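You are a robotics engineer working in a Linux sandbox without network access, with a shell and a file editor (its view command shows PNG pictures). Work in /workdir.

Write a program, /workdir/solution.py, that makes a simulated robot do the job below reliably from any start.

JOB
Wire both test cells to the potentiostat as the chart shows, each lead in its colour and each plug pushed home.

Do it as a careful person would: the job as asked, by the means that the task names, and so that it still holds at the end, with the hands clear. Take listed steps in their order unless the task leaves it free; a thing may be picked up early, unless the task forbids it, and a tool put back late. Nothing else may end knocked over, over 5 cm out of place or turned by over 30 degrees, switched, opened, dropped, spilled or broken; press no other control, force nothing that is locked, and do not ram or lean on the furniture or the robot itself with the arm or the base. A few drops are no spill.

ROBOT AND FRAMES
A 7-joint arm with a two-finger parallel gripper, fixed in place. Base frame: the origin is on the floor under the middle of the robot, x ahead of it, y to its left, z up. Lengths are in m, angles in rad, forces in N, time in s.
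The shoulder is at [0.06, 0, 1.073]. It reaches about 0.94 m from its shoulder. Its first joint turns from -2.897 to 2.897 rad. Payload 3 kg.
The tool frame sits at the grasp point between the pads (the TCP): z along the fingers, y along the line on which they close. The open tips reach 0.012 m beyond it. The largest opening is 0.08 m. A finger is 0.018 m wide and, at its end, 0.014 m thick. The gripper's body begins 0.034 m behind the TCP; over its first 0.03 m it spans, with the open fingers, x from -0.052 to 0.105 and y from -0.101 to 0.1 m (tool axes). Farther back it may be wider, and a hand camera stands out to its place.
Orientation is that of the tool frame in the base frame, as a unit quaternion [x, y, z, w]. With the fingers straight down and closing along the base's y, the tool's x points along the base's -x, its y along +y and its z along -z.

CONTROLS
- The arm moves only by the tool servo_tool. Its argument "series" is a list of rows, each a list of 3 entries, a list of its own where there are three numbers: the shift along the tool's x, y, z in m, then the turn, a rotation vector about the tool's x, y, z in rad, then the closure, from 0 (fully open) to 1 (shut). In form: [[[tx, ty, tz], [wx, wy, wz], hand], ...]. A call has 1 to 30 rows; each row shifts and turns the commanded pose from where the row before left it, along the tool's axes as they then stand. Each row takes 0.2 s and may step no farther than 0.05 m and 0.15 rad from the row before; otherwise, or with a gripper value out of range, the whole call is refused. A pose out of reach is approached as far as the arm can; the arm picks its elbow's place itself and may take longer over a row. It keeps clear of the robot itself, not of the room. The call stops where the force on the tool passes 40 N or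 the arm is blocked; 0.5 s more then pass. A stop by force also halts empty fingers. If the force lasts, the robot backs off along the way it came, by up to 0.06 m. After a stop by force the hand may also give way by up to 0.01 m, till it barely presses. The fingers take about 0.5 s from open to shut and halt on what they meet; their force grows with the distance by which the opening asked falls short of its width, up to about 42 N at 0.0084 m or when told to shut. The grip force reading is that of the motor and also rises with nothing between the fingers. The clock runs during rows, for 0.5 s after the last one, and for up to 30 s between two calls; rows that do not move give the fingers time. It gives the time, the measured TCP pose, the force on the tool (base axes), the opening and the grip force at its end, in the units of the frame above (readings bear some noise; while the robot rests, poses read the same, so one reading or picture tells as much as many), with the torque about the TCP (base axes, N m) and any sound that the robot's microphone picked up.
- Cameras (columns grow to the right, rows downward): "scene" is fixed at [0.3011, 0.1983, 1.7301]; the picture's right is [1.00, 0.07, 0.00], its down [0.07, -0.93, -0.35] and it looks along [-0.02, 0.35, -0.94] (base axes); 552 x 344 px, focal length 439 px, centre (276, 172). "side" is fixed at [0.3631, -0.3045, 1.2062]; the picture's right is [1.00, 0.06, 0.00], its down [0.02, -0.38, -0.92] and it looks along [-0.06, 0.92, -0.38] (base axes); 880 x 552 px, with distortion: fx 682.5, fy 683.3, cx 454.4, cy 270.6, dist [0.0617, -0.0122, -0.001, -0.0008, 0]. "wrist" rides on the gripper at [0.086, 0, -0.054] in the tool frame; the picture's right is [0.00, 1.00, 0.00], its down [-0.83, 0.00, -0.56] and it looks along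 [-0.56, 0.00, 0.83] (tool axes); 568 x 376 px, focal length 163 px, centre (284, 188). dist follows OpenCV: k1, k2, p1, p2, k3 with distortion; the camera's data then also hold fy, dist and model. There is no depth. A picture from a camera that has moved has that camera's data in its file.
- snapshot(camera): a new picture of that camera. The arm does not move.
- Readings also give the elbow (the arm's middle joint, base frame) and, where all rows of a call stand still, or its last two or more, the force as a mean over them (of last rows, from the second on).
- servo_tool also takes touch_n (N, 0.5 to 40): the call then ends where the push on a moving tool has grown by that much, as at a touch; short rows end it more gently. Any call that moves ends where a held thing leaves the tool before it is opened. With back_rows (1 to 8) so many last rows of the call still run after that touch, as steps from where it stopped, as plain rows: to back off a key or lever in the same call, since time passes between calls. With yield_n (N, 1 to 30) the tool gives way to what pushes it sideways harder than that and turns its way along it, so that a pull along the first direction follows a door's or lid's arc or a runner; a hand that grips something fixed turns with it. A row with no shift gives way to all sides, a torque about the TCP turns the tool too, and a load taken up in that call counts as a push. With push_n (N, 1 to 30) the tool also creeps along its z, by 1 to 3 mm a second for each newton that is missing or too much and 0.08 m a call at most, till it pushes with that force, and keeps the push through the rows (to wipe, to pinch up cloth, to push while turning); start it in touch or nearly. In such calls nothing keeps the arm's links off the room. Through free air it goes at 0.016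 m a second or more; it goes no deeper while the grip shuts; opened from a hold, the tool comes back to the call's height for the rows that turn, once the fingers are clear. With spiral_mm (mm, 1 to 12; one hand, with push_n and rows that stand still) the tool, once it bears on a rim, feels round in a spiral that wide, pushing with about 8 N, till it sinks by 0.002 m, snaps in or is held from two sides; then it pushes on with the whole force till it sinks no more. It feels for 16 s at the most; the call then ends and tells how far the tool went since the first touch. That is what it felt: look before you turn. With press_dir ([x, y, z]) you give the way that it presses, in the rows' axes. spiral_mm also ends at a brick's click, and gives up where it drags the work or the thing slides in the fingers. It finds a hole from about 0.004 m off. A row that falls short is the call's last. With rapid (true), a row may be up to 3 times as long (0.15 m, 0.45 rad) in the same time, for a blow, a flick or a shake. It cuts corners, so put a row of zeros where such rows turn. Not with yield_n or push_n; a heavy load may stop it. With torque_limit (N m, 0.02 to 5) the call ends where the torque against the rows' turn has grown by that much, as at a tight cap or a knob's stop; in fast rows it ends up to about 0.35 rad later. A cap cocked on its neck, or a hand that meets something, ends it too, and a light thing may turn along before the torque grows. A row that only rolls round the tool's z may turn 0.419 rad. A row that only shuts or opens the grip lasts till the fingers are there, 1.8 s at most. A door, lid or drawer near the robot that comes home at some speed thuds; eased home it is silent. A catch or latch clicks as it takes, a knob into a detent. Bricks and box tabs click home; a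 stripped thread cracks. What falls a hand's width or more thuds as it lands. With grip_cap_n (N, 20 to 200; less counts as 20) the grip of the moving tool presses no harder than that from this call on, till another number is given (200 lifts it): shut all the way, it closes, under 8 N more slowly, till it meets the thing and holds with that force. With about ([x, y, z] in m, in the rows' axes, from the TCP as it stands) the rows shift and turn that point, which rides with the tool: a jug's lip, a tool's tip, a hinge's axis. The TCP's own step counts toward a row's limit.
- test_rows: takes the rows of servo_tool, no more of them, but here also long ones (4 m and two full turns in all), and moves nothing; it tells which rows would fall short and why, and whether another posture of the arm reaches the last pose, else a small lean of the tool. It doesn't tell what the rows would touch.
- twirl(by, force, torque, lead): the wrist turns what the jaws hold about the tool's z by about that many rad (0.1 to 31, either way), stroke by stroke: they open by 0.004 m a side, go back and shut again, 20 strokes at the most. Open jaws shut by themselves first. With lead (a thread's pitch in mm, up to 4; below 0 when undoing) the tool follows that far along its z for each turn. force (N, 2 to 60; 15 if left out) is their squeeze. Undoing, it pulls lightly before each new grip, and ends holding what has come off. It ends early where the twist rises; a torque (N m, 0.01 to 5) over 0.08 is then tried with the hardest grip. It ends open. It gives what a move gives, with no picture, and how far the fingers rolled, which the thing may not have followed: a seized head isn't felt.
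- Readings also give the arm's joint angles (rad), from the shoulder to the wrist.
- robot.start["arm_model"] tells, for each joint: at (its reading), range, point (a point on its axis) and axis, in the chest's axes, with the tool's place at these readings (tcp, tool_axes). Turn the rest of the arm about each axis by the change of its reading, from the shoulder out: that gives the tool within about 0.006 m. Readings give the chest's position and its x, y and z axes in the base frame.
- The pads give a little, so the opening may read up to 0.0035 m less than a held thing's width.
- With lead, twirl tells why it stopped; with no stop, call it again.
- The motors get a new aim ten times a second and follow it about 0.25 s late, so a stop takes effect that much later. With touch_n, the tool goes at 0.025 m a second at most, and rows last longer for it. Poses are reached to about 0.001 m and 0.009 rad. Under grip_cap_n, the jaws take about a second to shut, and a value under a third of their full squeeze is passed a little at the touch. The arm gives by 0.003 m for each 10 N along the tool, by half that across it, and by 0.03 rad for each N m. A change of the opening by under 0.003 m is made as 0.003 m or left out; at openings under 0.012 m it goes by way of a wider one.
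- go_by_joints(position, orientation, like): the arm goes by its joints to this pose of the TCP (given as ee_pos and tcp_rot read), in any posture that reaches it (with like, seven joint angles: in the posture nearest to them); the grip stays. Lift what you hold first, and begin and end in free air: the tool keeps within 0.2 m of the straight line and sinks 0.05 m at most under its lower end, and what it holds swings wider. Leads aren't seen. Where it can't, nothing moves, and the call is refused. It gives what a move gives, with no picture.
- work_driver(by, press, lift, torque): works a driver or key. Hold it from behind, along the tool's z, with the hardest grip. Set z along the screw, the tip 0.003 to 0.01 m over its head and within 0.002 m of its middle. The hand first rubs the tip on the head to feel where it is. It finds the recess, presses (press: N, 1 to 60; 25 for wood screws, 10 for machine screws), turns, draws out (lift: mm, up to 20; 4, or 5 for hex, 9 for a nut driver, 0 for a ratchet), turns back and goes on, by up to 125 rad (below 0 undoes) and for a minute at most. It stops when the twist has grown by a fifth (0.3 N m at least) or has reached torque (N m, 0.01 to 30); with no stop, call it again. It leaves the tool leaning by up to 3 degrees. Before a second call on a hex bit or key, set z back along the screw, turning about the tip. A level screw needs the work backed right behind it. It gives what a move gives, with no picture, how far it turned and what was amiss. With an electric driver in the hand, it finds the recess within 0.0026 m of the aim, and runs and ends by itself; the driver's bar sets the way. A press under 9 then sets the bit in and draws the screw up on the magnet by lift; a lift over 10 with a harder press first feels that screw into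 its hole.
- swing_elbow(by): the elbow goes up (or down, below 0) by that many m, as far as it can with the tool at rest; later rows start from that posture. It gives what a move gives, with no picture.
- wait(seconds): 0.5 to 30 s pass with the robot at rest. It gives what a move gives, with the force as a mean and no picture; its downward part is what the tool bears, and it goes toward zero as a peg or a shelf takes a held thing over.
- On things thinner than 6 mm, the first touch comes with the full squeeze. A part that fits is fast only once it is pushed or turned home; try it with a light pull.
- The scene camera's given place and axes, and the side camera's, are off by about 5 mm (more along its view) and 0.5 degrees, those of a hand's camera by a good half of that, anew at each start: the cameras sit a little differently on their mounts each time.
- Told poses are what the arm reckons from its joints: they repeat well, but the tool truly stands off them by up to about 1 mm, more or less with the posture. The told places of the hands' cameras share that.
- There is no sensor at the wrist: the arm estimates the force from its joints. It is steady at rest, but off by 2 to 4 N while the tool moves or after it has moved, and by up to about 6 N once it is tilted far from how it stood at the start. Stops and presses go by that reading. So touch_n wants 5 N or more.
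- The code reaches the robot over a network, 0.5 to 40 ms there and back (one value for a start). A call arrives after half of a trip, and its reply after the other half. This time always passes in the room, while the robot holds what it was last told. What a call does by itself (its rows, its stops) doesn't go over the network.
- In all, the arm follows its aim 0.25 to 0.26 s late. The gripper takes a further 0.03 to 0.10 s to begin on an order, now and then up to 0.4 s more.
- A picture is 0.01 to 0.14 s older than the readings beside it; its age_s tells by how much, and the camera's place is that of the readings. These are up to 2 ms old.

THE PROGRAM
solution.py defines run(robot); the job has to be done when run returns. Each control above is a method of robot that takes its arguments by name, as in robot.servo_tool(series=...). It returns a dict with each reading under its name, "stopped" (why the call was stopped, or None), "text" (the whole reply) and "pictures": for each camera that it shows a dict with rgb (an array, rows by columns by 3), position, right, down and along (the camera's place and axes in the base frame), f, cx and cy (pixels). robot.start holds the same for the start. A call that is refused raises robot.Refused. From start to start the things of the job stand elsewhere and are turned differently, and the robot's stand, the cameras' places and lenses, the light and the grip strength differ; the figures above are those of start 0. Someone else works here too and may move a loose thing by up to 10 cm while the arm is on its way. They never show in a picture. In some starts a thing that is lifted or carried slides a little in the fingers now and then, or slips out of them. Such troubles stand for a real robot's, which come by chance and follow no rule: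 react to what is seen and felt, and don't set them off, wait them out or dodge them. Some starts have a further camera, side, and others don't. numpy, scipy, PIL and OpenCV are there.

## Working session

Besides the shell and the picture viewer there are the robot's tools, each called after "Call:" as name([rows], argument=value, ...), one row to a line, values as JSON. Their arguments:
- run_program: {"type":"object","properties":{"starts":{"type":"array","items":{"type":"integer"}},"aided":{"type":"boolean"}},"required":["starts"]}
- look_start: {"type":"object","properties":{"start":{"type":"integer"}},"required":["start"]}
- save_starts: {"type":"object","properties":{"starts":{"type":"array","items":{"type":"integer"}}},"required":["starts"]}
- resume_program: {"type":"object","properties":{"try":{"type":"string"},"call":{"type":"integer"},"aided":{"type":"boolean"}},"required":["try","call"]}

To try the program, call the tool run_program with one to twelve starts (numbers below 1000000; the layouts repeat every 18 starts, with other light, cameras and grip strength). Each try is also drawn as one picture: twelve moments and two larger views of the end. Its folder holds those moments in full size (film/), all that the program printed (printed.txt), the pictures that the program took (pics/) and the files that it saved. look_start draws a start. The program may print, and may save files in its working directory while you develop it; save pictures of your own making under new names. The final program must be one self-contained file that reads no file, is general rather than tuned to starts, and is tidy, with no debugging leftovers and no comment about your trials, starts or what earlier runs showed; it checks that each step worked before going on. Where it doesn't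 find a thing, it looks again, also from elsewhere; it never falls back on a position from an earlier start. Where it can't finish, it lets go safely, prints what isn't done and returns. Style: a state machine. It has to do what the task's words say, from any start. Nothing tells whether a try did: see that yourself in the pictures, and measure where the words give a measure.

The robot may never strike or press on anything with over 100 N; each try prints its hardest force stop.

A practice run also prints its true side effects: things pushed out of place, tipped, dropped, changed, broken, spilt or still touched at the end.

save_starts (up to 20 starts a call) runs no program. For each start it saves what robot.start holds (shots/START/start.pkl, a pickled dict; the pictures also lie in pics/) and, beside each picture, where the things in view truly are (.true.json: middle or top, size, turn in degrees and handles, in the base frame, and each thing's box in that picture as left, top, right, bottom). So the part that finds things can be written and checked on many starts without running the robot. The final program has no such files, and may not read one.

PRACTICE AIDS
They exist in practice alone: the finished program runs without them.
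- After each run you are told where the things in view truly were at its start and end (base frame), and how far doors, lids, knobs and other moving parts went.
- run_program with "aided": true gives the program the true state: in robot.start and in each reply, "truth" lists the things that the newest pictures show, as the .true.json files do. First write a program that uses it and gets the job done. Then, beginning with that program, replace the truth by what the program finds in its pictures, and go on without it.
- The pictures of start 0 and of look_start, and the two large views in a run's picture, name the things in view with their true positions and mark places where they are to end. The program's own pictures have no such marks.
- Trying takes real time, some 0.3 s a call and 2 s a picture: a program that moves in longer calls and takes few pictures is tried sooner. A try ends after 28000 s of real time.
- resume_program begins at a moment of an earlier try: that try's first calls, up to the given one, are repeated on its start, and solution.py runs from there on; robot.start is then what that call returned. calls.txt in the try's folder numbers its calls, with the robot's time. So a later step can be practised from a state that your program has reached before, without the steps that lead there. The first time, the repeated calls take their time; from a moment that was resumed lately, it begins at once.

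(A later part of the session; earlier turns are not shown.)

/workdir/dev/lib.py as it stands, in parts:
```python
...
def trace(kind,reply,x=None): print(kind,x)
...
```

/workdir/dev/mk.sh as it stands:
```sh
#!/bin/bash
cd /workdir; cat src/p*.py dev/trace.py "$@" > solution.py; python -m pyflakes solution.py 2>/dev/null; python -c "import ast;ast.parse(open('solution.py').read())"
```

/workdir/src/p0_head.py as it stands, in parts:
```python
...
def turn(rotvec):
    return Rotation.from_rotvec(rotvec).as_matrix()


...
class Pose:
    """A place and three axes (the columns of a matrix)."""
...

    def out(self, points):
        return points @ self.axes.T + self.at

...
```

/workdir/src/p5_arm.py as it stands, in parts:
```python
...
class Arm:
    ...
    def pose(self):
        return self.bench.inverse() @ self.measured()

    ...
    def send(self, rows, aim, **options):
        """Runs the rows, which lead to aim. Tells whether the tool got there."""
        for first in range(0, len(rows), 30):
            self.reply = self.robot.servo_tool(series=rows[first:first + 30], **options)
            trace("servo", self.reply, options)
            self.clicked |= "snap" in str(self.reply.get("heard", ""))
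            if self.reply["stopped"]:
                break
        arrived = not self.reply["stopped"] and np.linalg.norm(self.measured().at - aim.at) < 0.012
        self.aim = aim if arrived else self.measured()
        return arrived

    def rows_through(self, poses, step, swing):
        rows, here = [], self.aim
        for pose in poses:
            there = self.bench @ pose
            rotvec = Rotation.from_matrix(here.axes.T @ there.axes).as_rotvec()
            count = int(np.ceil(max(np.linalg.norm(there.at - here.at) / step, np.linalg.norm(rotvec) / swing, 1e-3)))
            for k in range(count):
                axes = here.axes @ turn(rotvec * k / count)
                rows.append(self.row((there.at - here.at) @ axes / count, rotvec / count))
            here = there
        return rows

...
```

```bash
cd /workdir; cat src/p3_survey.py; cat dev/lib.py dev/replay.py dev/maps.py
```

```text
# -------------------------------------------------------------------------------- survey

CELL = 0.002
GRID_X = np.arange(-0.46, 0.52, CELL)
GRID_Y = np.arange(-0.38, 0.14, CELL)
GRID_Z = np.arange(0.002, 0.075, CELL)
GRID_CORNER = np.array([GRID_X[0], GRID_Y[0]])


def lookup(grid, points):
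    """The values of a map of the bench under the points."""
    index = np.rint((points[..., :2] - GRID_CORNER) / CELL).astype(int)
    return grid[np.clip(index[..., 1], 0, len(GRID_Y) - 1), np.clip(index[..., 0], 0, len(GRID_X) - 1)]


def map_points():
    return np.stack(np.meshgrid(GRID_X, GRID_Y), -1)


class Hull:
    """The space before the instruments that every view shows as coloured."""

    def __init__(self):
        shape = (len(GRID_Z), np.sum(GRID_Y < -0.003), len(GRID_X))
        self.views = []
        self.seen = np.zeros(shape, np.uint8)
        self.empty = np.zeros(shape, bool)
        self.votes = np.zeros((*shape, 3), np.uint8)

    def add(self, view):
        self.views.append(view)
        paint = np.clip(np.minimum(view.tint / 0.24, view.chroma / 16), 0, 1)
        if view.pose.at[2] < 0.18:
            paint = cv2.dilate(paint, cv2.getStructuringElement(cv2.MORPH_CROSS, (3, 3)))
        layers = np.dstack([paint, view.free])
        lens = np.array([[view.focal[0], 0, view.centre[0]], [0, view.focal[1], view.centre[1]], [0, 0, 1]])
        floor = map_points()[:self.seen.shape[1]] - view.pose.at[:2]
        near = np.linalg.norm(floor, axis=-1) < 2 * view.pose.at[2]
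        depth = floor @ view.pose.axes[:2, 2]
        for level, z in enumerate(GRID_Z):
            plane = np.c_[np.eye(3)[:, :2] * CELL, np.array([*GRID_CORNER, z]) - view.pose.at]
            cut = cv2.warpPerspective(layers, lens @ view.pose.axes.T @ plane, near.shape[::-1],
                                      flags=cv2.INTER_LINEAR | cv2.WARP_INVERSE_MAP)
            valid = (cut[..., 3] > 0.99) & near & (depth + plane[2, 2] * view.pose.axes[2, 2] > 0.02)
            self.seen[level] += valid
            self.empty[level] |= valid & (cut[..., 0] + cut[..., 1] + cut[..., 2] < 0.4)
            self.votes[level] += valid[..., None] & (cut[..., :3] > 0.4)

    def thickness(self):
        """How full of any colour the space round each cell is."""
        return ndimage.uniform_filter((~self.empty & (self.seen >= 2)).astype(np.float32), (5, 7, 7), mode="constant")

    def holds(self, colour, points):
        index = np.rint((points - [*GRID_CORNER, GRID_Z[0]]) / CELL).astype(int)
        return self.solid(colour)[tuple(index.T[::-1])]

    def points(self, colour):
        index = np.argwhere(self.solid(colour))
        return np.c_[GRID_X[index[:, 2]], GRID_Y[index[:, 1]], GRID_Z[index[:, 0]]]

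    def solid(self, colour):
        """A mask [z, y, x] of the space that has the colour."""
        votes = self.votes[..., colour]
        return ~self.empty & (votes >= 2) & (2 * votes > self.seen)


@dataclass(eq=False)
class Socket:
    name: str
    colour: int
    home: np.ndarray
    partner: object = None


@dataclass(eq=False)
class Plug:
    colour: int
    params: np.ndarray
    share: float
    socket: object = None
    mate: object = None
    cord: np.ndarray = None

    @property
    def pose(self):
        return plug_pose(self.params)

    @property
    def at(self):
        return self.params[:3]

    @property
    def yaw(self):
        return wrap(self.params[3])

    def on_axis(self, distance):
        return self.at + np.multiply.outer(distance, self.pose.axes[:, 1])


def face_forward(views, plug):
    """Turns a plug round if more of its colour shows at the pin's end than at the sleeve's. Tells whether it did."""
    steps = BODY_LENGTH / 2 + np.linspace(0.003, 0.012, 5)
    ends = plug.pose.out(np.array([[[x, side * y, 0] for y in steps for x in (-0.0015, 0, 0.0015)] for side in (-1, 1)]))
    reversed_ = sum((view.sample(view.tint[..., plug.colour], ends) > 0.25).mean(1) @ [1, -1]
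                    for view in views if view.shows(ends.reshape(-1, 3))) < 0
    if reversed_:
        plug.params = plug.params * [1, 1, 1, 1, -1, -1] + [0, 0, 0, np.pi, 0, 0]
    return reversed_


def refine_plug(views, colour, params, looseness=(0.01, 0.01, 0.006, 0.4, 0.2, 0.005)):
    """The plug that the nearest views show about params, or None."""
    corners = plug_pose(params).out(plug_corners())
    views = sorted((view for view in views if view.shows(corners)),
                   key=lambda view: np.linalg.norm(view.pose.at - params[:3]))[:4]
    return Plug(colour, *fit_plug(views, colour, params, np.array(looseness))) if views else None


def find_seated(hull, socket):
    """The plug that sticks in the socket, or None."""
    core = socket.home[:3] + np.mgrid[-2:3, -7:-2, -2:3].reshape(3, -1).T * CELL
    if hull.holds(socket.colour, core).mean() < 0.6:
        return None
    fits = [refine_plug(hull.views, socket.colour, socket.home - [0, out, 0, 0, 0, 0], (0.002, 0.01, 0.001, 0.05, 0.05, 0.1))
            for out in (0, 0.006)]
    plug = max(filter(None, fits), key=lambda plug: plug.share, default=Plug(socket.colour, socket.home, 0.0))
    plug.socket = socket
    return plug


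def find_plugs(hull, colour, sockets, earlier):
    """The plugs of a colour: the thick parts of its space whose outline is that of a plug."""
    plugs = list(filter(None, (find_seated(hull, socket) for socket in sockets if socket.colour == colour)))
    points = hull.points(colour)
    thickness = hull.thickness()[hull.solid(colour)]
    left = (thickness > 0.6) & (points[:, 2] < 0.034)
    for _ in range(14):
        if not left.any():
            break
        seed = middle = points[np.argmax((thickness - 5 * points[:, 2]) * left)]
        for _ in range(3):
            body = points[(np.linalg.norm(points - middle, axis=1) < 0.018) & (thickness > 0.5)]
            middle = body.mean(0)
        left &= np.minimum(*(np.linalg.norm(points - at, axis=1) for at in (middle, seed))) > 0.01
        yaws = np.arange(0, np.pi, 0.1)
        inside = [np.sum((np.abs((body - middle) @ turn(yaw * UP))[:, :2] < [0.006, 0.017]).all(1)) for yaw in yaws]
        guesses = [np.array([*middle, yaws[np.argmax(inside)], 0, 0])]
        guesses += [old.params for old in earlier if old.colour == colour and np.linalg.norm(old.at - middle) < 0.015]
        plug = max(filter(None, (refine_plug(hull.views, colour, guess) for guess in guesses)),
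                   key=lambda plug: plug.share, default=None)
        trace("cand", None, (colour, middle, plug and (plug.params, round(plug.share, 2))))
        if plug and plug.share > 0.25:
            face_forward(hull.views, plug)
            plugs.append(plug)
            left &= (np.abs(plug.pose.into(points)) > [0.011, 0.022, 0.012]).any(1)
    plugs.sort(key=lambda plug: (plug.socket is None, -plug.share))
    return [plug for k, plug in enumerate(plugs)
            if all(np.linalg.norm(plug.at - other.at) > 0.014 for other in plugs[:k])][:4]


def follow_cord(toll, plug, others):
    """Follows a plug's cord over a map of tolls. Gives the cheapest (cost, path) to each other plug."""
    step, bends = 0.005, np.array([-0.45, -0.25, -0.1, 0.0, 0.1, 0.25, 0.45])
    root = BODY_LENGTH / 2 + SLEEVE_LENGTH
    at, yaw, cost = plug.on_axis(-root)[None, :2], np.array([plug.yaw + np.pi]), np.zeros(1)
    history, ends = [], {other: (np.inf, 0, 0) for other in others}
    for count in range(1, int(1.25 * CORD_LENGTH / step)):
        parent = np.repeat(np.arange(len(at)), len(bends))
        bend = np.tile(bends, len(at))
        yaw = yaw[parent] + bend
        at = at[parent] + step * np.c_[-np.sin(yaw), np.cos(yaw)]
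        cost = cost[parent] + 4 * bend ** 2 + lookup(toll, at)
        order = np.argsort(cost)
        keys = np.rint(at[order] / 0.0015) @ [1e5, 1e2] + np.rint(yaw[order] / 0.13) % 48
        keep = order[np.sort(np.unique(keys, return_index=True)[1])[:1200]]
        at, yaw, cost = at[keep], yaw[keep], cost[keep]
        history.append((at, parent[keep]))
        for other in others:
            total = (cost + np.sum((at - other.on_axis(-root)[:2]) ** 2, 1) / 0.003 ** 2
                     + 4 * wrap(yaw - other.yaw) ** 2 + ((count * step - CORD_LENGTH) / 0.012) ** 2)
            ends[other] = min(ends[other], (total.min(), count, total.argmin()))
    found = {}
    for other, (total, count, index) in ends.items():
        path = []
        for at, parent in history[:count][::-1]:
            path.append(at[index])
            index = parent[index]
        found[other] = (total, np.array([plug.on_axis(-root)[:2], *path[::-1]]))
    return found


def pair_plugs(plugs, hull):
    """Sets the mate and cord of each of the plugs, which are of one colour.

    Gives how clearly this pairing beats the next best.
    """
    own = hull.solid(plugs[0].colour).any(0)
    toll = np.minimum(ndimage.distance_transform_edt(~own) ** 2 / 3, 3)
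    unknown = (hull.seen[1] < 2) | ((~hull.empty & (hull.seen >= 2)).any(0))
    toll = np.where(unknown, np.minimum(toll, 0.5), toll) + 0.3 * (1 - ndimage.gaussian_filter(own.astype(float), 1))
    toll = np.pad(toll, ((0, len(GRID_Y) - len(toll)), (0, 0)), constant_values=3)
    links = {}
    for k, plug in enumerate(plugs[:-1]):
        links.update({(plug, other): link for other, link in follow_cord(toll, plug, plugs[k + 1:]).items()})
    pixels = map_points()[:len(own)][own]
    options = []
    for pairs in itertools.combinations(links, len(plugs) // 2):
        if len(set(sum(pairs, ()))) == 2 * len(pairs):
            paths = np.concatenate([links[pair][1] for pair in pairs])
            missed = np.sum(cKDTree(paths).query(pixels)[0] > 0.007)
            options.append((sum(links[pair][0] for pair in pairs) + 0.15 * missed, pairs))
    options.sort(key=lambda option: option[0])
    trace("pairs", None, (plugs[0].colour, [(round(float(c), 1), [round(float(links[p][0]), 1) for p in ps], [len(links[p][1]) for p in ps]) for c, ps in options]))
    for first, second in options[0][1]:
        first.mate, second.mate = second, first
        first.cord = links[first, second][1]
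        second.cord = first.cord[::-1]
    return options[1][0] - options[0][0] if len(options) > 1 else np.inf


def furniture_map(cell_fronts):
    """The heights of the instruments, and of what stands round the bench, with a little room to spare."""
    x, y = np.moveaxis(map_points(), -1, 0)
    heights = np.where((np.abs(x) < 0.147) & (y > -0.003), 0.087, 0.0)
    for front in cell_fronts:
        across, deep = x - front.at[0], y - front.at[1]
        heights[(np.abs(across) < 0.067) & (deep > -0.003)] = 0.082
        heights[np.hypot(across, deep - 0.058) < 0.037] = 0.092
        heights[np.hypot(across, deep - 0.058) < 0.033] = 0.2
    heights[(x < -0.42) & (y < -0.22)] = 0.5
    return heights

import glob,pickle,sys,os
import numpy as np
np.set_printoptions(precision=4,suppress=True,linewidth=170)
sys.path.insert(0,'/workdir/dev')
from montage import mont
_src=''.join(open(f).read() for f in sorted(glob.glob('/workdir/src/p*.py')))
exec(compile(_src,'/workdir/dev/all.py','exec'),globals())
open('/workdir/dev/all.py','w').write(_src)
def start(i): return pickle.load(open(f'/workdir/shots/{i}/start.pkl','rb'))
exec(open('/workdir/dev/trace.py').read())
def trace(kind,reply,x=None): print(kind,x)
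def load(f):
    d=pickle.load(open(f,'rb'))
    if 'png' in d['pic']: d['pic']['rgb']=cv2.imdecode(d['pic']['png'],1)
    v=View(d['pic']);v.bench=Pose(*d['bench']);v.mount=Pose(*d['mount']);v.pose=v.bench.inverse()@v.told@v.mount;v.d=d;v.tool=v.bench.inverse()@Pose(np.array(d['reply']['ee_pos']),Rotation.from_quat(d['reply']['tcp_rot']).as_matrix());v.hide(v.tool,d['reply']['finger_gap']);return v
def looks(run): return [load(f) for f in sorted(glob.glob(f'/workdir/runs/{run}/looks/*.pkl'))]
def bgr(v): return np.clip(v.rgb,0,255).astype(np.uint8)[...,::-1].copy()
def caled(st):
    V=looks(f'004_start{st}');a,ax,f=pickle.load(open(f'/workdir/dev/cal{st}.pkl','rb'))
    B=V[0].bench@Pose(f[1,:3]-[0,0,.045],turn(np.arctan2(f[2,1]-f[0,1],f[2,0]-f[0,0])*UP))
    for v in V: v.bench=B;v.mount=Pose(a,ax);v.pose=B.inverse()@v.told@v.mount
    return V,B
def truths(v,t=None):
    B=v.bench
    return [(COLOUR_NAMES.index(x['name'].split()[0]),B.into(np.array(x['centre'])),wrap(np.radians(x['yaw'])-yaw_of(B.axes[:,1])),x['tilt']) for x in (t or v.d['truth']) if 'plug' in x['name']]
def overlay(v,params,z=8,r=25,extra=None):
    P=plug_pose(params);c=v.project(P.at).round().astype(int)
    im=cv2.copyMakeBorder(bgr(v),r,r,r,r,cv2.BORDER_CONSTANT)[max(c[1],0):max(c[1],0)+2*r,max(c[0],0):max(c[0],0)+2*r]
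    im=cv2.resize(im,None,fx=z,fy=z,interpolation=cv2.INTER_CUBIC)
    f=lambda px:((px-c+r+.5)*z-.5)
    h=cv2.convexHull(f(v.project(P.out(plug_corners()))).astype(np.int32));cv2.polylines(im,[h],True,(0,255,255),1)
    for y in (extra or []): cv2.circle(im,tuple(f(v.project(P.out(np.array([0,y,0])))).astype(int)),2,(255,0,255),-1)
    return im
from lib import *
import re,time
COL=[2,1,0,1,2,0,1,2,0,1,0,2];XS=[-.305,-.265,-.225,-.12,-.08,-.04,.04,.08,.12,.225,.265,.305]
def sockets():
    S=[Socket(f's{k+1}',c,np.r_[x,-.015,.045,0,0,0]) for k,(c,x) in enumerate(zip(COL,XS))]
    for a,b in [(2,5),(8,10),(1,3),(6,9),(0,4),(7,11)]: S[a].partner=S[b];S[b].partner=S[a]
    return S
F=furniture_map([Pose(np.array([x,0,.045]),np.eye(3)) for x in (-.265,.265)])
def survey_looks(run,n):
    """looks of the survey that ended at n, and those of the following inspect"""
    T=open(f'/workdir/runs/{run}/trace.txt').read()
    for part in T.split('STATE survey')[1:]:
        if f'survey [{n}]' in part:
            a,b=part.split(f'survey [{n}]');b=b.split('STATE take')[0]
            return [[load(f'/workdir/runs/{run}/looks/{int(k):04d}.pkl') for k in re.findall(r'\[(\d+)\] look',x)] for x in (a,b)]
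def rebuild(run,n,earlier=()):
    V,C=survey_looks(run,n);h=Hull()
    for v in V: h.add(v)
    S=sockets();P=[]
    for c in range(3):
        p=find_plugs(h,c,S,earlier)
        if len(p)>1: pair_plugs(p,h)
        P+=p
    return h,S,P,C,V[0].bench.into(SHOULDER)
import sys,glob,cv2,numpy as np
# usage: maps.py run [first last] 
run=sys.argv[1];fs=sorted(glob.glob(f'/workdir/runs/{run}/maps/*.png'))
if len(sys.argv)>2: fs=fs[int(sys.argv[2]):int(sys.argv[3]) or None]
ims=[]
for f in fs:
    im=cv2.imread(f)[:300,20:900];im=cv2.resize(im,None,fx=.75,fy=.75,interpolation=cv2.INTER_AREA);cv2.putText(im,f[-8:-4],(2,215),0,.5,(0,0,0),1);im[-1]=0;im[:,-1]=0;ims.append(im)
while len(ims)%2: ims.append(ims[0]*0)
cv2.imwrite('/workdir/dev/a.png',np.vstack([np.hstack(ims[i:i+2]) for i in range(0,len(ims),2)]))
```

```bash
cd /workdir; python - <<'E'
p='src/p5_arm.py';s=open(p).read()
old=s[s.index("        arrived = not self.reply"):s.index("    def rows_through")]
new='''        # Rows count from the commanded pose. The robot does not tell it, so it is tracked by the readings.
        measured = self.measured()
        off = np.linalg.norm(measured.at - aim.at)
        self.aim = aim.towards(measured, 1.0 if self.reply["stopped"] or off > 0.002 else 0.3)
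        return not self.reply["stopped"] and off < 0.012

'''
s=s.replace(old,new);open(p,'w').write(s)
p='src/p0_head.py';s=open(p).read()
s=s.replace('''    def out(self, points):''','''    def rotvec_to(self, other):
        return Rotation.from_matrix(self.axes.T @ other.axes).as_rotvec()

    def towards(self, other, share):
        return Pose(self.at + share * (other.at - self.at), self.axes @ turn(share * self.rotvec_to(other)))

    def out(self, points):''');open(p,'w').write(s)
p='src/p5_arm.py';s=open(p).read()
s=s.replace("rotvec = Rotation.from_matrix(here.axes.T @ there.axes).as_rotvec()","rotvec = here.rotvec_to(there)");open(p,'w').write(s)
E
dev/mk.sh; grep -h "^calib" runs/007_start*/trace.txt | cut -c1-250; grep -h -A2 "^sockets" runs/007_start*/trace.txt
```

```text
calib (73, np.float64(0.11285543886401946), array([-0.    ,  0.0001, -0.0066, -0.0041, -0.0038,  0.0041, -0.2631, -0.0017,  0.0515, -0.0051,  0.0016, -0.0029,  0.0514, -0.0046,  0.2668, -0.004 ,  0.0511, -0.0069]))
calib (75, np.float64(0.22560442996019806), array([ 0.0052,  0.0014,  0.0034, -0.0007, -0.0025, -0.0025, -0.269 ,  0.0024,  0.0423,  0.0064, -0.0036,  0.0038,  0.0423,  0.0048,  0.2617,  0.0047,  0.0426,  0.004 ]))
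calib (75, np.float64(0.1405884322340304), array([ 0.0009,  0.0006,  0.004 , -0.0006,  0.0011, -0.    , -0.2662,  0.0019,  0.0417,  0.0017, -0.0012,  0.0025,  0.0417,  0.0022,  0.2641,  0.0036,  0.0415,  0.0022]))
calib (74, np.float64(0.21134518620168666), array([ 0.0022,  0.0009, -0.0008, -0.0037, -0.0059,  0.0011, -0.2645,  0.0014,  0.047 ,  0.0002,  0.0004,  0.0013,  0.0468, -0.0011,  0.2657,  0.0014,  0.0466, -0.003 ]))
calib (73, np.float64(0.13126683656929494), array([-0.0008, -0.002 ,  0.0002, -0.0009,  0.0019,  0.0028, -0.2653,  0.0002,  0.0432, -0.005 , -0.0002, -0.0009,  0.0431, -0.0037,  0.2651, -0.0017,  0.0429, -0.0041]))
sockets [[-0.2647 -0.015   0.0452]
 [-0.04   -0.015   0.045 ]
 [ 0.2652 -0.015   0.0448]]
--
sockets [[-0.2654 -0.0152  0.0449]
 [-0.04   -0.015   0.0449]
 [ 0.2653 -0.0152  0.0452]]
--
sockets [[-0.265  -0.0148  0.0451]
 [-0.04   -0.015   0.0451]
 [ 0.2654 -0.0148  0.0449]]
--
sockets [[-0.2648 -0.0149  0.0452]
 [-0.04   -0.015   0.045 ]
 [ 0.2653 -0.0149  0.0448]]
--
sockets [[-0.2651 -0.0148  0.0451]
 [-0.04   -0.015   0.0451]
 [ 0.2653 -0.0148  0.0448]]
```

Call:
run_program(starts=[0,1,2,3,7], aided=true)

```text
start 0: the program ran to its end; ended at 820 s after 508 calls; force stops 1, the hardest at 40 N; side effects: none; picture: runs/008_start0/film.png
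truly, at the start (base frame, m): green lead middle [0.17, 0.591, 0.739]; green plug middle [0.222, 0.69, 0.743], turned -44.0 degrees; green plug middle [0.266, 0.648, 0.743], turned -44.0 degrees; blue lead middle [0.232, 0.507, 0.739]; blue plug middle [0.308, 0.59, 0.743], turned -58.0 degrees; blue plug middle [0.34, 0.539, 0.743], turned -58.0 degrees; red lead middle [0.015, 0.69, 0.739]; red plug middle [0.091, 0.773, 0.743], turned -58.0 degrees; red plug middle [0.123, 0.722, 0.743], turned -58.0 degrees; green lead middle [0.495, 0.292, 0.739]; green plug middle [0.57, 0.375, 0.743], turned -58.0 degrees; green plug middle [0.602, 0.324, 0.743], turned -58.0 degrees; blue lead middle [0.38, 0.4, 0.739]; blue plug middle [0.395, 0.511, 0.743], turned -23.0 degrees; blue plug middle [0.45, 0.488, 0.743], turned -23.0 degrees; red lead middle [0.374, 0.261, 0.739]
truly, at the end (base frame, m): green lead middle [0.216, 0.651, 0.758]; green plug middle [0.236, 0.773, 0.78], turned -45.0 degrees; green plug middle [0.338, 0.67, 0.78], turned -45.0 degrees; blue lead middle [0.223, 0.659, 0.764]; blue plug middle [0.207, 0.801, 0.78], turned -45.0 degrees; blue plug middle [0.366, 0.642, 0.78], turned -45.0 degrees; red lead middle [0.267, 0.619, 0.778]; red plug middle [0.395, 0.614, 0.78], turned -45.0 degrees; red plug middle [0.264, 0.744, 0.78], turned -45.0 degrees; green lead middle [0.43, 0.427, 0.751]; green plug middle [0.451, 0.557, 0.78], turned -45.0 degrees; green plug middle [0.571, 0.4, 0.743], turned -84.0 degrees; blue lead middle [0.497, 0.388, 0.758]; blue plug middle [0.48, 0.529, 0.78], turned -45.0 degrees; blue plug middle [0.638, 0.37, 0.78], turned -45.0 degrees; red lead middle [0.483, 0.384, 0.76]
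The plug had to be put down.
The fingers met something on their way.
The fingers met something on their way.
The fingers met something on their way.
The fingers met something on their way.
The fingers met something on their way.
The fingers met something on their way.
The job is not done.

start 1: the program ran to its end; ended at 789 s after 464 calls; force stops 0; side effects: none; picture: runs/008_start1/film.png
truly, at the start (base frame, m): green lead middle [0.323, 0.482, 0.739]; green plug middle [0.371, 0.584, 0.743], turned -41.0 degrees; green plug middle [0.416, 0.545, 0.743], turned -41.0 degrees; blue lead middle [0.381, 0.368, 0.739]; blue plug middle [0.452, 0.455, 0.743], turned -55.0 degrees; blue plug middle [0.487, 0.406, 0.743], turned -55.0 degrees; red lead middle [0.194, 0.575, 0.739]; red plug middle [0.245, 0.675, 0.743], turned -42.0 degrees; red plug middle [0.29, 0.635, 0.743], turned -42.0 degrees; green lead middle [0.693, 0.094, 0.739]; green plug middle [0.735, 0.197, 0.743], turned -38.0 degrees; green plug middle [0.783, 0.161, 0.743], turned -38.0 degrees; blue lead middle [0.445, 0.276, 0.739]; blue plug middle [0.507, 0.369, 0.743], turned -50.0 degrees; blue plug middle [0.546, 0.323, 0.743], turned -50.0 degrees; red lead middle [0.566, 0.235, 0.739]
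truly, at the end (base frame, m): green lead middle [0.357, 0.509, 0.758]; green plug middle [0.377, 0.631, 0.78], turned -45.0 degrees; green plug middle [0.479, 0.529, 0.78], turned -45.0 degrees; blue lead middle [0.365, 0.517, 0.765]; blue plug middle [0.349, 0.659, 0.78], turned -45.0 degrees; blue plug middle [0.508, 0.501, 0.78], turned -45.0 degrees; red lead middle [0.408, 0.478, 0.779]; red plug middle [0.536, 0.472, 0.78], turned -45.0 degrees; red plug middle [0.405, 0.603, 0.78], turned -45.0 degrees; green lead middle [0.598, 0.288, 0.776]; green plug middle [0.723, 0.285, 0.78], turned -45.0 degrees; green plug middle [0.593, 0.415, 0.78], turned -45.0 degrees; blue lead middle [0.639, 0.252, 0.789]; blue plug middle [0.621, 0.387, 0.78], turned -45.0 degrees; blue plug middle [0.78, 0.228, 0.78], turned -45.0 degrees; red lead middle [0.628, 0.238, 0.758]
The plug had to be put down.
The plug had to be put down.
All twelve plugs are home.

start 2: the program ran to its end; ended at 979 s after 550 calls; force stops 4, the hardest at 53 N; side effects: none; picture: runs/008_start2/film.png
truly, at the start (base frame, m): green lead middle [0.107, 0.601, 0.739]; green plug middle [0.191, 0.673, 0.743], turned -66.0 degrees; green plug middle [0.218, 0.62, 0.743], turned -66.0 degrees; blue lead middle [0.272, 0.508, 0.739]; blue plug middle [0.293, 0.617, 0.743], turned -25.0 degrees; blue plug middle [0.342, 0.595, 0.743], turned -26.0 degrees; red lead middle [0.098, 0.671, 0.74]; red plug middle [0.135, 0.777, 0.743], turned -35.0 degrees; red plug middle [0.184, 0.742, 0.743], turned -36.0 degrees; green lead middle [0.364, 0.266, 0.739]; green plug middle [0.447, 0.342, 0.743], turned -63.0 degrees; green plug middle [0.474, 0.289, 0.743],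 turned -63.0 degrees; blue lead middle [0.318, 0.452, 0.74]; blue plug middle [0.416, 0.505, 0.743], turned -75.0 degrees; blue plug middle [0.426, 0.465, 0.743], turned -70.0 degrees; red lead middle [0.475, 0.319, 0.745]
truly, at the end (base frame, m): green lead middle [0.22, 0.646, 0.764]; green plug middle [0.235, 0.773, 0.78], turned -45.0 degrees; green plug middle [0.338, 0.67, 0.78], turned -45.0 degrees; blue lead middle [0.23, 0.653, 0.764]; blue plug middle [0.207, 0.801, 0.78], turned -45.0 degrees; blue plug middle [0.364, 0.64, 0.78], turned -44.0 degrees; red lead middle [0.25, 0.608, 0.76]; red plug middle [0.22, 0.715, 0.747], turned -35.0 degrees; red plug middle [0.394, 0.614, 0.78], turned -45.0 degrees; green lead middle [0.363, 0.275, 0.739]; green plug middle [0.445, 0.344, 0.743], turned -61.0 degrees; green plug middle [0.454, 0.329, 0.743], turned -49.0 degrees; blue lead middle [0.496, 0.386, 0.763]; blue plug middle [0.479, 0.529, 0.78], turned -45.0 degrees; blue plug middle [0.638, 0.37, 0.78], turned -45.0 degrees; red lead middle [0.486, 0.376, 0.767]
The plug had to be put down.
The plug had to be put down.
A plug had to be drawn clear first.
The fingers did not shut on the plug alone.
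The fingers did not shut on the plug alone.
A plug had to be drawn clear first.
The plug had to be put down.
The job is not done.

start 3: the program ran to its end; ended at 669 s after 392 calls; force stops 0; side effects: none; picture: runs/008_start3/film.png
truly, at the start (base frame, m): green lead middle [0.38, 0.362, 0.739]; green plug middle [0.475, 0.421, 0.743], turned -74.0 degrees; green plug middle [0.492, 0.364, 0.743], turned -74.0 degrees; blue lead middle [0.426, 0.281, 0.739]; blue plug middle [0.536, 0.304, 0.743], turned -94.0 degrees; blue plug middle [0.532, 0.244, 0.743], turned -94.0 degrees; red lead middle [0.4, 0.566, 0.739]; red plug middle [0.512, 0.554, 0.743], turned -112.0 degrees; red plug middle [0.49, 0.498, 0.743], turned -112.0 degrees; green lead middle [0.423, -0.114, 0.739]; green plug middle [0.531, -0.084, 0.743], turned -90.0 degrees; green plug middle [0.531, -0.144, 0.743], turned -90.0 degrees; blue lead middle [0.404, 0.082, 0.739]; blue plug middle [0.473, 0.172, 0.743], turned -53.0 degrees; blue plug middle [0.507, 0.122, 0.743], turned -56.0 degrees; red lead middle [0.434, 0.057, 0.74]
truly, at the end (base frame, m): green lead middle [0.513, 0.408, 0.758]; green plug middle [0.613, 0.48, 0.78], turned -90.0 degrees; green plug middle [0.613, 0.335, 0.78], turned -90.0 degrees; blue lead middle [0.523, 0.408, 0.764]; blue plug middle [0.613, 0.52, 0.78], turned -90.0 degrees; blue plug middle [0.613, 0.295, 0.78], turned -90.0 degrees; red lead middle [0.527, 0.349, 0.778]; red plug middle [0.613, 0.255, 0.78], turned -90.0 degrees; red plug middle [0.613, 0.44, 0.78], turned -90.0 degrees; green lead middle [0.525, 0.079, 0.776]; green plug middle [0.613, -0.01, 0.78], turned -90.0 degrees; green plug middle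 [0.613, 0.175, 0.78], turned -90.0 degrees; blue lead middle [0.533, 0.027, 0.778]; blue plug middle [0.613, 0.135, 0.78], turned -90.0 degrees; blue plug middle [0.613, -0.09, 0.78], turned -90.0 degrees; red lead middle [0.512, 0.025, 0.759]
All twelve plugs are home.

start 7: the program ran to its end; ended at 695 s after 426 calls; force stops 0; side effects: none; picture: runs/008_start7/film.png
truly, at the start (base frame, m): green lead middle [0.402, 0.435, 0.739]; green plug middle [0.497, 0.496, 0.743], turned -73.0 degrees; green plug middle [0.514, 0.438, 0.743], turned -73.0 degrees; blue lead middle [0.496, 0.387, 0.739]; blue plug middle [0.61, 0.403, 0.743], turned -104.0 degrees; blue plug middle [0.595, 0.345, 0.743], turned -104.0 degrees; red lead middle [0.458, 0.639, 0.739]; red plug middle [0.569, 0.658, 0.743], turned -96.0 degrees; red plug middle [0.563, 0.598, 0.743], turned -96.0 degrees; green lead middle [0.443, -0.016, 0.739]; green plug middle [0.546, 0.028, 0.743], turned -83.0 degrees; green plug middle [0.553, -0.032, 0.743], turned -83.0 degrees; blue lead middle [0.452, 0.206, 0.739]; blue plug middle [0.547, 0.266, 0.743], turned -73.0 degrees; blue plug middle [0.564, 0.209, 0.743], turned -73.0 degrees; red lead middle [0.506, 0.121, 0.739]
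truly, at the end (base frame, m): green lead middle [0.562, 0.512, 0.758]; green plug middle [0.663, 0.58, 0.78], turned -90.0 degrees; green plug middle [0.662, 0.435, 0.78], turned -91.0 degrees; blue lead middle [0.556, 0.531, 0.75]; blue plug middle [0.663, 0.62, 0.78], turned -90.0 degrees; blue plug middle [0.622, 0.394, 0.743], turned -138.0 degrees; red lead middle [0.458, 0.639, 0.739]; red plug middle [0.569, 0.658, 0.743], turned -96.0 degrees; red plug middle [0.563, 0.598, 0.743], turned -96.0 degrees; green lead middle [0.443, -0.016, 0.739]; green plug middle [0.546, 0.028, 0.743], turned -83.0 degrees; green plug middle [0.553, -0.032, 0.743], turned -83.0 degrees; blue lead middle [0.573, 0.122, 0.766]; blue plug middle [0.663, 0.235, 0.78], turned -90.0 degrees; blue plug middle [0.663, 0.01, 0.78], turned -90.0 degrees; red lead middle [0.562, 0.123, 0.759]
The plug had to be put down.
The plug had to be put down.
The fingers met something on their way.
The fingers met something on their way.
The fingers met something on their way.
The fingers met something on their way.
The fingers met something on their way.
The job is not done.
```

View /workdir/runs/008_start3/film.png

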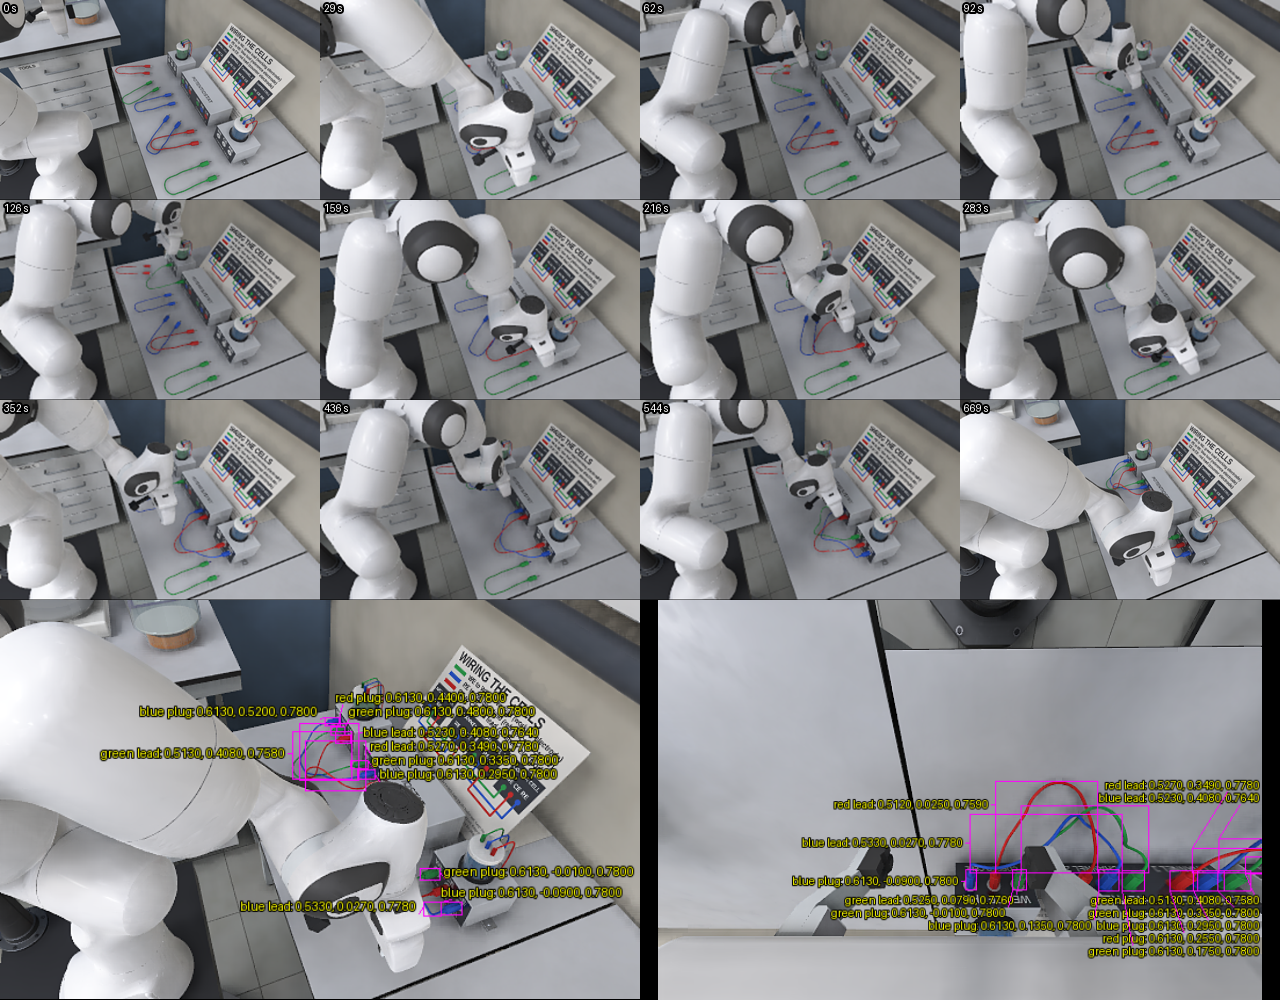

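```bash
cd /workdir; cat > dev/sum.sh <<'E'
#!/bin/bash
# compact story of a run
grep -E "^(move|SETBACK|held|touch|pushed|survey)|stopped" /workdir/runs/$1/trace.txt | sed -E 's/np.float64\(([^)]*)\)/\1/g; s/array\(//g; s/Hold\(//; s/(lean|along|raised|opening|twist|slide|roll|flipped)=//g; s/ +/ /g; s/([0-9]\.[0-9]{4})[0-9]+/\1/g; s/: the force on the tool changed.*//; s/, -?0\. +, -?0\. +\]\)\)//' | cut -c1-${2:-190}
E
chmod +x dev/sum.sh; dev/sum.sh 008_start0 | grep -v "^  .*touch_n': 8} stopped in row 1[0-9]"
```

```text
survey [30] real 69
move ([-0.2158, -0.0825, 0.0077, 0.0155, 0.0026, 0. ]), 'green socket 2', 0.8600, 0.25, -0.007, 0.0015, 0.03, 0, 0.0, 0.0, False), [-0.2649, -0.0149, 0.0451, 0. 
held ([-0.0002, -0.0012, 0.0001, 0.0049, -0.0078, -0.0007]), 0.8715)
 [43] t64.9 p[0.2256, 0.763, 0.7876] F[-0.2, -1.7, -0.3] gap0.0148 {'touch_n': 8} stopped in row 11
touch [-0.0005 -0.0061 0.0002]
pushed (True, [-0.0005, -0.0003, 0.0003]))
survey [58] real 143
move ([-0.1529, -0.0745, 0.0067, 5.7329, 0.0085, -0. ]), 'green socket 4', 3.5512, 0.15, -0.011, 0.0015, 0.03, 0, 0.0, 0.0, False), [-0.12 , -0.015 , 0.0451, 0. 
held ([-0.0003, 0.0014, 0.0013, -0.002 , 0.0044, 0.0069]), 0.9266)
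 [71] t110.8 p[0.3183, 0.6503, 0.7851] F[-0.5, -1.7, -1.2] gap0.0148 {'touch_n': 8} stopped in row 8
touch [-0.0001 -0.0136 -0.0005]
 [72] t114.5 p[0.3289, 0.6607, 0.7859] F[-1.2, -1.0, -0.3] [-6.94, -8.78, 0.65] gap0.0148 snap {'push_n': 20, 'spiral_mm': 4} stopped in row 5: it sank and bears again, or is held from two s
pushed (True, [0. , 0.0013, 0.0003]))
survey [86] real 219
move ([ 0.1847, -0.1666, 0.0085, 0.37 , -0.0245, 0. ]), 'red socket 11', 0.8600, 0.25, -0.007, 0.0015, 0.03, 0, 0.0, 0.0, False), [ 0.2651, -0.0149, 0.0448, 0. 
held ([-0.0001, -0.0011, -0.0002, 0.0014, 0.0062, -0.0034]), 0.8918)
 [99] t160.4 p[0.5997, 0.3877, 0.788] F[-0.3, -0.3, -0.6] gap0.0148 {'touch_n': 8} stopped in row 13
touch [-0.0004 -0.0068 0.0005]
pushed (True, [-0.0004, -0.0008, 0.0006]))
survey [114] real 291
move ([ 0.1193, -0.1824, 0.0088, 1.0566, -0.0218, 0. ]), 'red socket 9', 1.4215, 0.25, -0.011, 0.0015, 0.03, 0, 0.0, 0.0, False), [ 0.12 , -0.015 , 0.0451, 0. 
held ([ 0.0001, 0.0029, -0.0014, -0.018 , 0.0782, -0.0013]), 0.8)
 [127] t208.1 p[0.4875, 0.4805, 0.7901] F[1.1, -0.9, 0.7] gap0.0148 {'touch_n': 8} stopped in row 9
touch [-0.0004 -0.0132 0.0001]
 [128] t211.8 p[0.4925, 0.4849, 0.7915] F[0.8, -1.6, -0.2] [-4.27, -6.99, 1.98] gap0.0148 {'push_n': 20, 'spiral_mm': 4} stopped in row 5: it sank and bears again, or is held from two sides;
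pushed (False, [ 0.0001, -0.0057, 0.0005]))
held ([-0.0003, 0.0014, 0.0002, 0.0043, -0.0537, -0.0015]), 0.7623)
 [133] t221.5 p[0.4938, 0.486, 0.7888] F[-0.4, -0.4, 0.1] gap0.0148 {'touch_n': 8} stopped in row 13
touch [ 0.0001 -0.0029 -0.0002]
pushed (True, [ 0. , 0.0031, -0.0003]))
survey [148] real 400
move ([-0.085 , -0.0931, 0.0085, 6.0532, -0.0074, 0. ]), 'blue socket 1', 1.5640, 0.25, -0.003, 0.0015, 0.03, 0, 0.0, 0.0, False), [-0.3049, -0.0149, 0.0451, 0. 
held ([-0.0003, -0.0013, 0.0005, 0.0014, -0.0094, 0.0026]), 0.8738)
 [161] t273.4 p[0.1966, 0.7902, 0.7871] F[0.0, 2.3, -1.2] gap0.0148 {'touch_n': 8} stopped in row 9
touch [-0.0002 -0.0115 0.0001]
 [162] t277.2 p[0.2032, 0.7974, 0.788] F[-1.6, -1.9, -0.6] [-6.83, -8.32, 0.8] gap0.0148 snap {'push_n': 20, 'spiral_mm': 4} stopped in row 5: it sank and bears again, or is held from two si
pushed (True, [-0.0006, -0.0019, 0.001 ]))
survey [176] real 490
move ([-0.0757, -0.1119, 0.0078, 5.2166, -0.0029, -0. ]), 'blue socket 5', 3.3660, 0.25, -0.003, 0.0015, 0.034, 0.2, 0.0, 0.0, False), [-0.08 , -0.015 , 0.0451, 0. 
held ([-0.0001, 0.0002, 0.0002, -0.0061, -0.0058, -0.0011]), 0.8828)
 [189] t321.0 p[0.3578, 0.6336, 0.7873] F[0.0, -0.5, 1.9] gap0.0148 {'touch_n': 8} stopped in row 12
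touch [-0.0002 -0.0065 0. ]
pushed (True, [-0.0002, -0.0011, 0.0003]))
survey [204] real 570
move ([ 0.0898, -0.0653, 0.008 , 0.3588, 0.0014, -0. ]), 'blue socket 12', 3.3572, 0.35, -0.003, 0.0015, 0.023, 0, 0.0, 0.0, False), [ 0.3051, -0.0149, 0.0448, 0. 
held ([ 0. , -0.0009, -0.0007, 0.0005, -0.0176, 0.002 ]), 0.9126)
 [217] t374.6 p[0.6304, 0.3616, 0.7884] F[0.0, -2.0, -0.3] gap0.0148 {'touch_n': 8} stopped in row 11
touch [-0.0001 -0.0071 -0. ]
pushed (True, [ 0.0001, -0.0012, 0.0003]))
survey [232] real 658
move ([ 0.0767, -0.0977, 0.0073, 0.9515, 0.0272, 0. ]), 'blue socket 8', 3.2458, 0.35, -0.003, 0.0015, 0.034, -0.2, 0.0, 0.0, False), [ 0.08 , -0.015 , 0.0451, 0. 
held ([-0.0001, -0.0028, 0.0005, -0.0067, 0.0463, -0.0007]), 0.6238)
 [245] t419.1 p[0.467, 0.516, 0.7875] F[-1.0, -1.2, 0.3] gap0.0148 {'touch_n': 8} stopped in row 7
touch [ 0.0001 -0.0158 -0. ]
 [246] t422.5 p[0.4737, 0.523, 0.7889] F[-3.2, -2.2, -0.5] [-7.07, -7.29, 2.67] gap0.0148 {'push_n': 20, 'spiral_mm': 4} stopped in row 5: it sank and bears again, or is held from two sides;
pushed (False, [-0. , -0.0062, 0.0016]))
held ([-0.0001, -0.0008, 0.0004, 0.0053, -0.0648, 0.0067]), 0.6857)
 [251] t432.0 p[0.4728, 0.5225, 0.7871] F[-0.9, -1.1, -0.1] gap0.0148 {'touch_n': 8} stopped in row 11
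touch [-0.0005 -0.0075 -0.0001]
pushed (True, [-0.0003, -0.0017, 0.0001]))
survey [266] real 771
move ([-0.3099, -0.1292, 0.0066, 6.0621, -0.0161, 0. ]), 'red socket 3', 3.1907, 0.25, -0.003, 0.0015, 0.03, 0, 0.0, 0.0, False), [-0.2249, -0.0149, 0.0451, 0. 
held ([-0. , -0.0012, 0.0019, 0.0145, 0.0154, -0.0034]), 0.9203)
 [279] t481.9 p[0.2565, 0.7371, 0.786] F[-0.4, 0.0, 1.0] gap0.0148 {'touch_n': 8} stopped in row 12
touch [-0.0001 -0.0067 0.0004]
pushed (True, [-0.0004, -0.0006, 0.0008]))
survey [294] real 858
move ([-0.3724, -0.1046, 0.0083, 0.8314, -0.004 , 0. ]), 'red socket 6', 5.1025, 0.35, -0.003, 0.0015, 0.034, -0.2, 0.0, 0.0, False), [-0.04 , -0.015 , 0.0451, 0. 
held ([-0.0001, -0.0023, -0.0003, 0.001 , 0.0325, -0.0006]), 0.7757)
 [307] t539.8 p[0.3879, 0.6069, 0.7886] F[0.8, -2.7, 0.6] gap0.0148 {'touch_n': 8} stopped in row 11
touch [-0. -0.007 0.0003]
pushed (True, [-0.0002, -0.0011, 0.0005]))
survey [322] real 997
move ([ 0.2527, -0.0459, 0.0073, 5.9978, 0.0304, -0. ]), 'green socket 7', 14.3030, 0.15, -0.011, 0.0015, 0.03, 0, 0.0, 0.0, False), [ 0.04 , -0.015 , 0.0451, 0. 
 [330] t575.1 p[0.5685, 0.3786, 0.7486] F[3.0, 1.0, 2.9] [1.2, 0.12, 6.91] gap0.0296 {'touch_n': 7} stopped in row 18: the force on the tool passed its limit at 40 N (the readings are from a
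 [332] t578.3 p[0.5682, 0.3785, 0.7784] F[2.8, -1.0, -1.8] gap0.0148 {'touch_n': 12} stopped in row 2
SETBACK The plug had to be put down.
survey [348] real 1125
move ([ 0.2118, -0.0588, 0.0085, 0.0434, -0.0021, -0. ]), 'green socket 7', 3.1983, 0.35, -0.003, 0.0015, 0.03, 0, 0.0, 0.0, False), [ 0.04 , -0.015 , 0.0451, 0. 
held ([-0.0003, -0.0013, -0.0001, 0.0057, 0.0107, -0.0009]), 0.7714)
 [361] t635.0 p[0.4437, 0.5497, 0.7881] F[-1.3, -1.3, -0.8] gap0.0148 {'touch_n': 8} stopped in row 13
touch [-0.0003 -0.0067 0. ]
pushed (True, [-0.0003, -0.0007, 0.0003]))
survey [376] real 1247
move ([ 0.2344, -0.0399, 0.0073, 5.6078, -0.0081, 0. ]), 'green socket 10', 16.4132, 0.35, -0.011, 0.0015, 0.04, 0.4, 0.0, 0.0, False), [ 0.2251, -0.0149, 0.0448, 0. 
 [384] t668.1 p[0.56, 0.3959, 0.7839] F[2.1, -3.3, 4.6] gap0.0403 {'touch_n': 7} stopped in row 7
SETBACK The fingers met something on their way.
survey [397] real 1295
move ([ 0.2348, -0.0404, 0.0076, 5.5954, -0.0305, 0. ]), 'green socket 10', 16.7447, 0.35, -0.011, 0.0015, 0.04, 0.4, 0.0, 0.0, False), [ 0.2251, -0.0149, 0.0448, 0. 
 [405] t698.0 p[0.5614, 0.3956, 0.7834] F[0.1, -2.3, 3.7] gap0.0399 {'touch_n': 7} stopped in row 8
SETBACK The fingers met something on their way.
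survey [418] real 1339
move ([ 0.2345, -0.0398, 0.0069, 5.6014, -0.0238, 0. ]), 'green socket 10', 17.3952, 0.35, -0.011, 0.0015, 0.04, 0.4, 0.0, 0.0, False), [ 0.2251, -0.0149, 0.0448, 0. 
 [426] t728.6 p[0.561, 0.3958, 0.7832] F[1.5, -1.2, 6.0] gap0.0399 {'touch_n': 7} stopped in row 8
SETBACK The fingers met something on their way.
survey [439] real 1382
move ([ 0.2346, -0.0402, 0.0071, 5.5916, -0.0345, 0. ]), 'green socket 10', 17.1876, 0.35, -0.011, 0.0015, 0.04, 0.4, 0.0, 0.0, False), [ 0.2251, -0.0149, 0.0448, 0. 
 [447] t758.3 p[0.5605, 0.396, 0.7851] F[2.3, -0.7, 4.0] gap0.0403 {'touch_n': 7} stopped in row 7
SETBACK The fingers met something on their way.
survey [460] real 1422
move ([ 0.2346, -0.0402, 0.0073, 5.6087, -0.0257, 0. ]), 'green socket 10', 16.1488, 0.25, -0.011, 0.0015, 0.04, 0.4, 0.0, 0.0, False), [ 0.2251, -0.0149, 0.0448, 0. 
 [468] t788.1 p[0.5608, 0.3953, 0.7841] F[1.1, -1.9, 4.5] gap0.0399 {'touch_n': 7} stopped in row 8
SETBACK The fingers met something on their way.
survey [481] real 1463
move ([ 0.2344, -0.0403, 0.0073, 5.6054, -0.032 , 0. ]), 'green socket 10', 17.9830, 0.35, -0.011, 0.0015, 0.04, 0.4, 0.0, 0.0, False), [ 0.2251, -0.0149, 0.0448, 0. 
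 [489] t818.3 p[0.5612, 0.3953, 0.7834] F[-1.0, -1.7, 4.8] gap0.0399 {'touch_n': 7} stopped in row 8
SETBACK The fingers met something on their way.
```

```bash
cd /workdir/dev; python maps.py 008_start0 0 14; cp a.png b.png; python maps.py 008_start7 0 10
```

```text
(no output)
```

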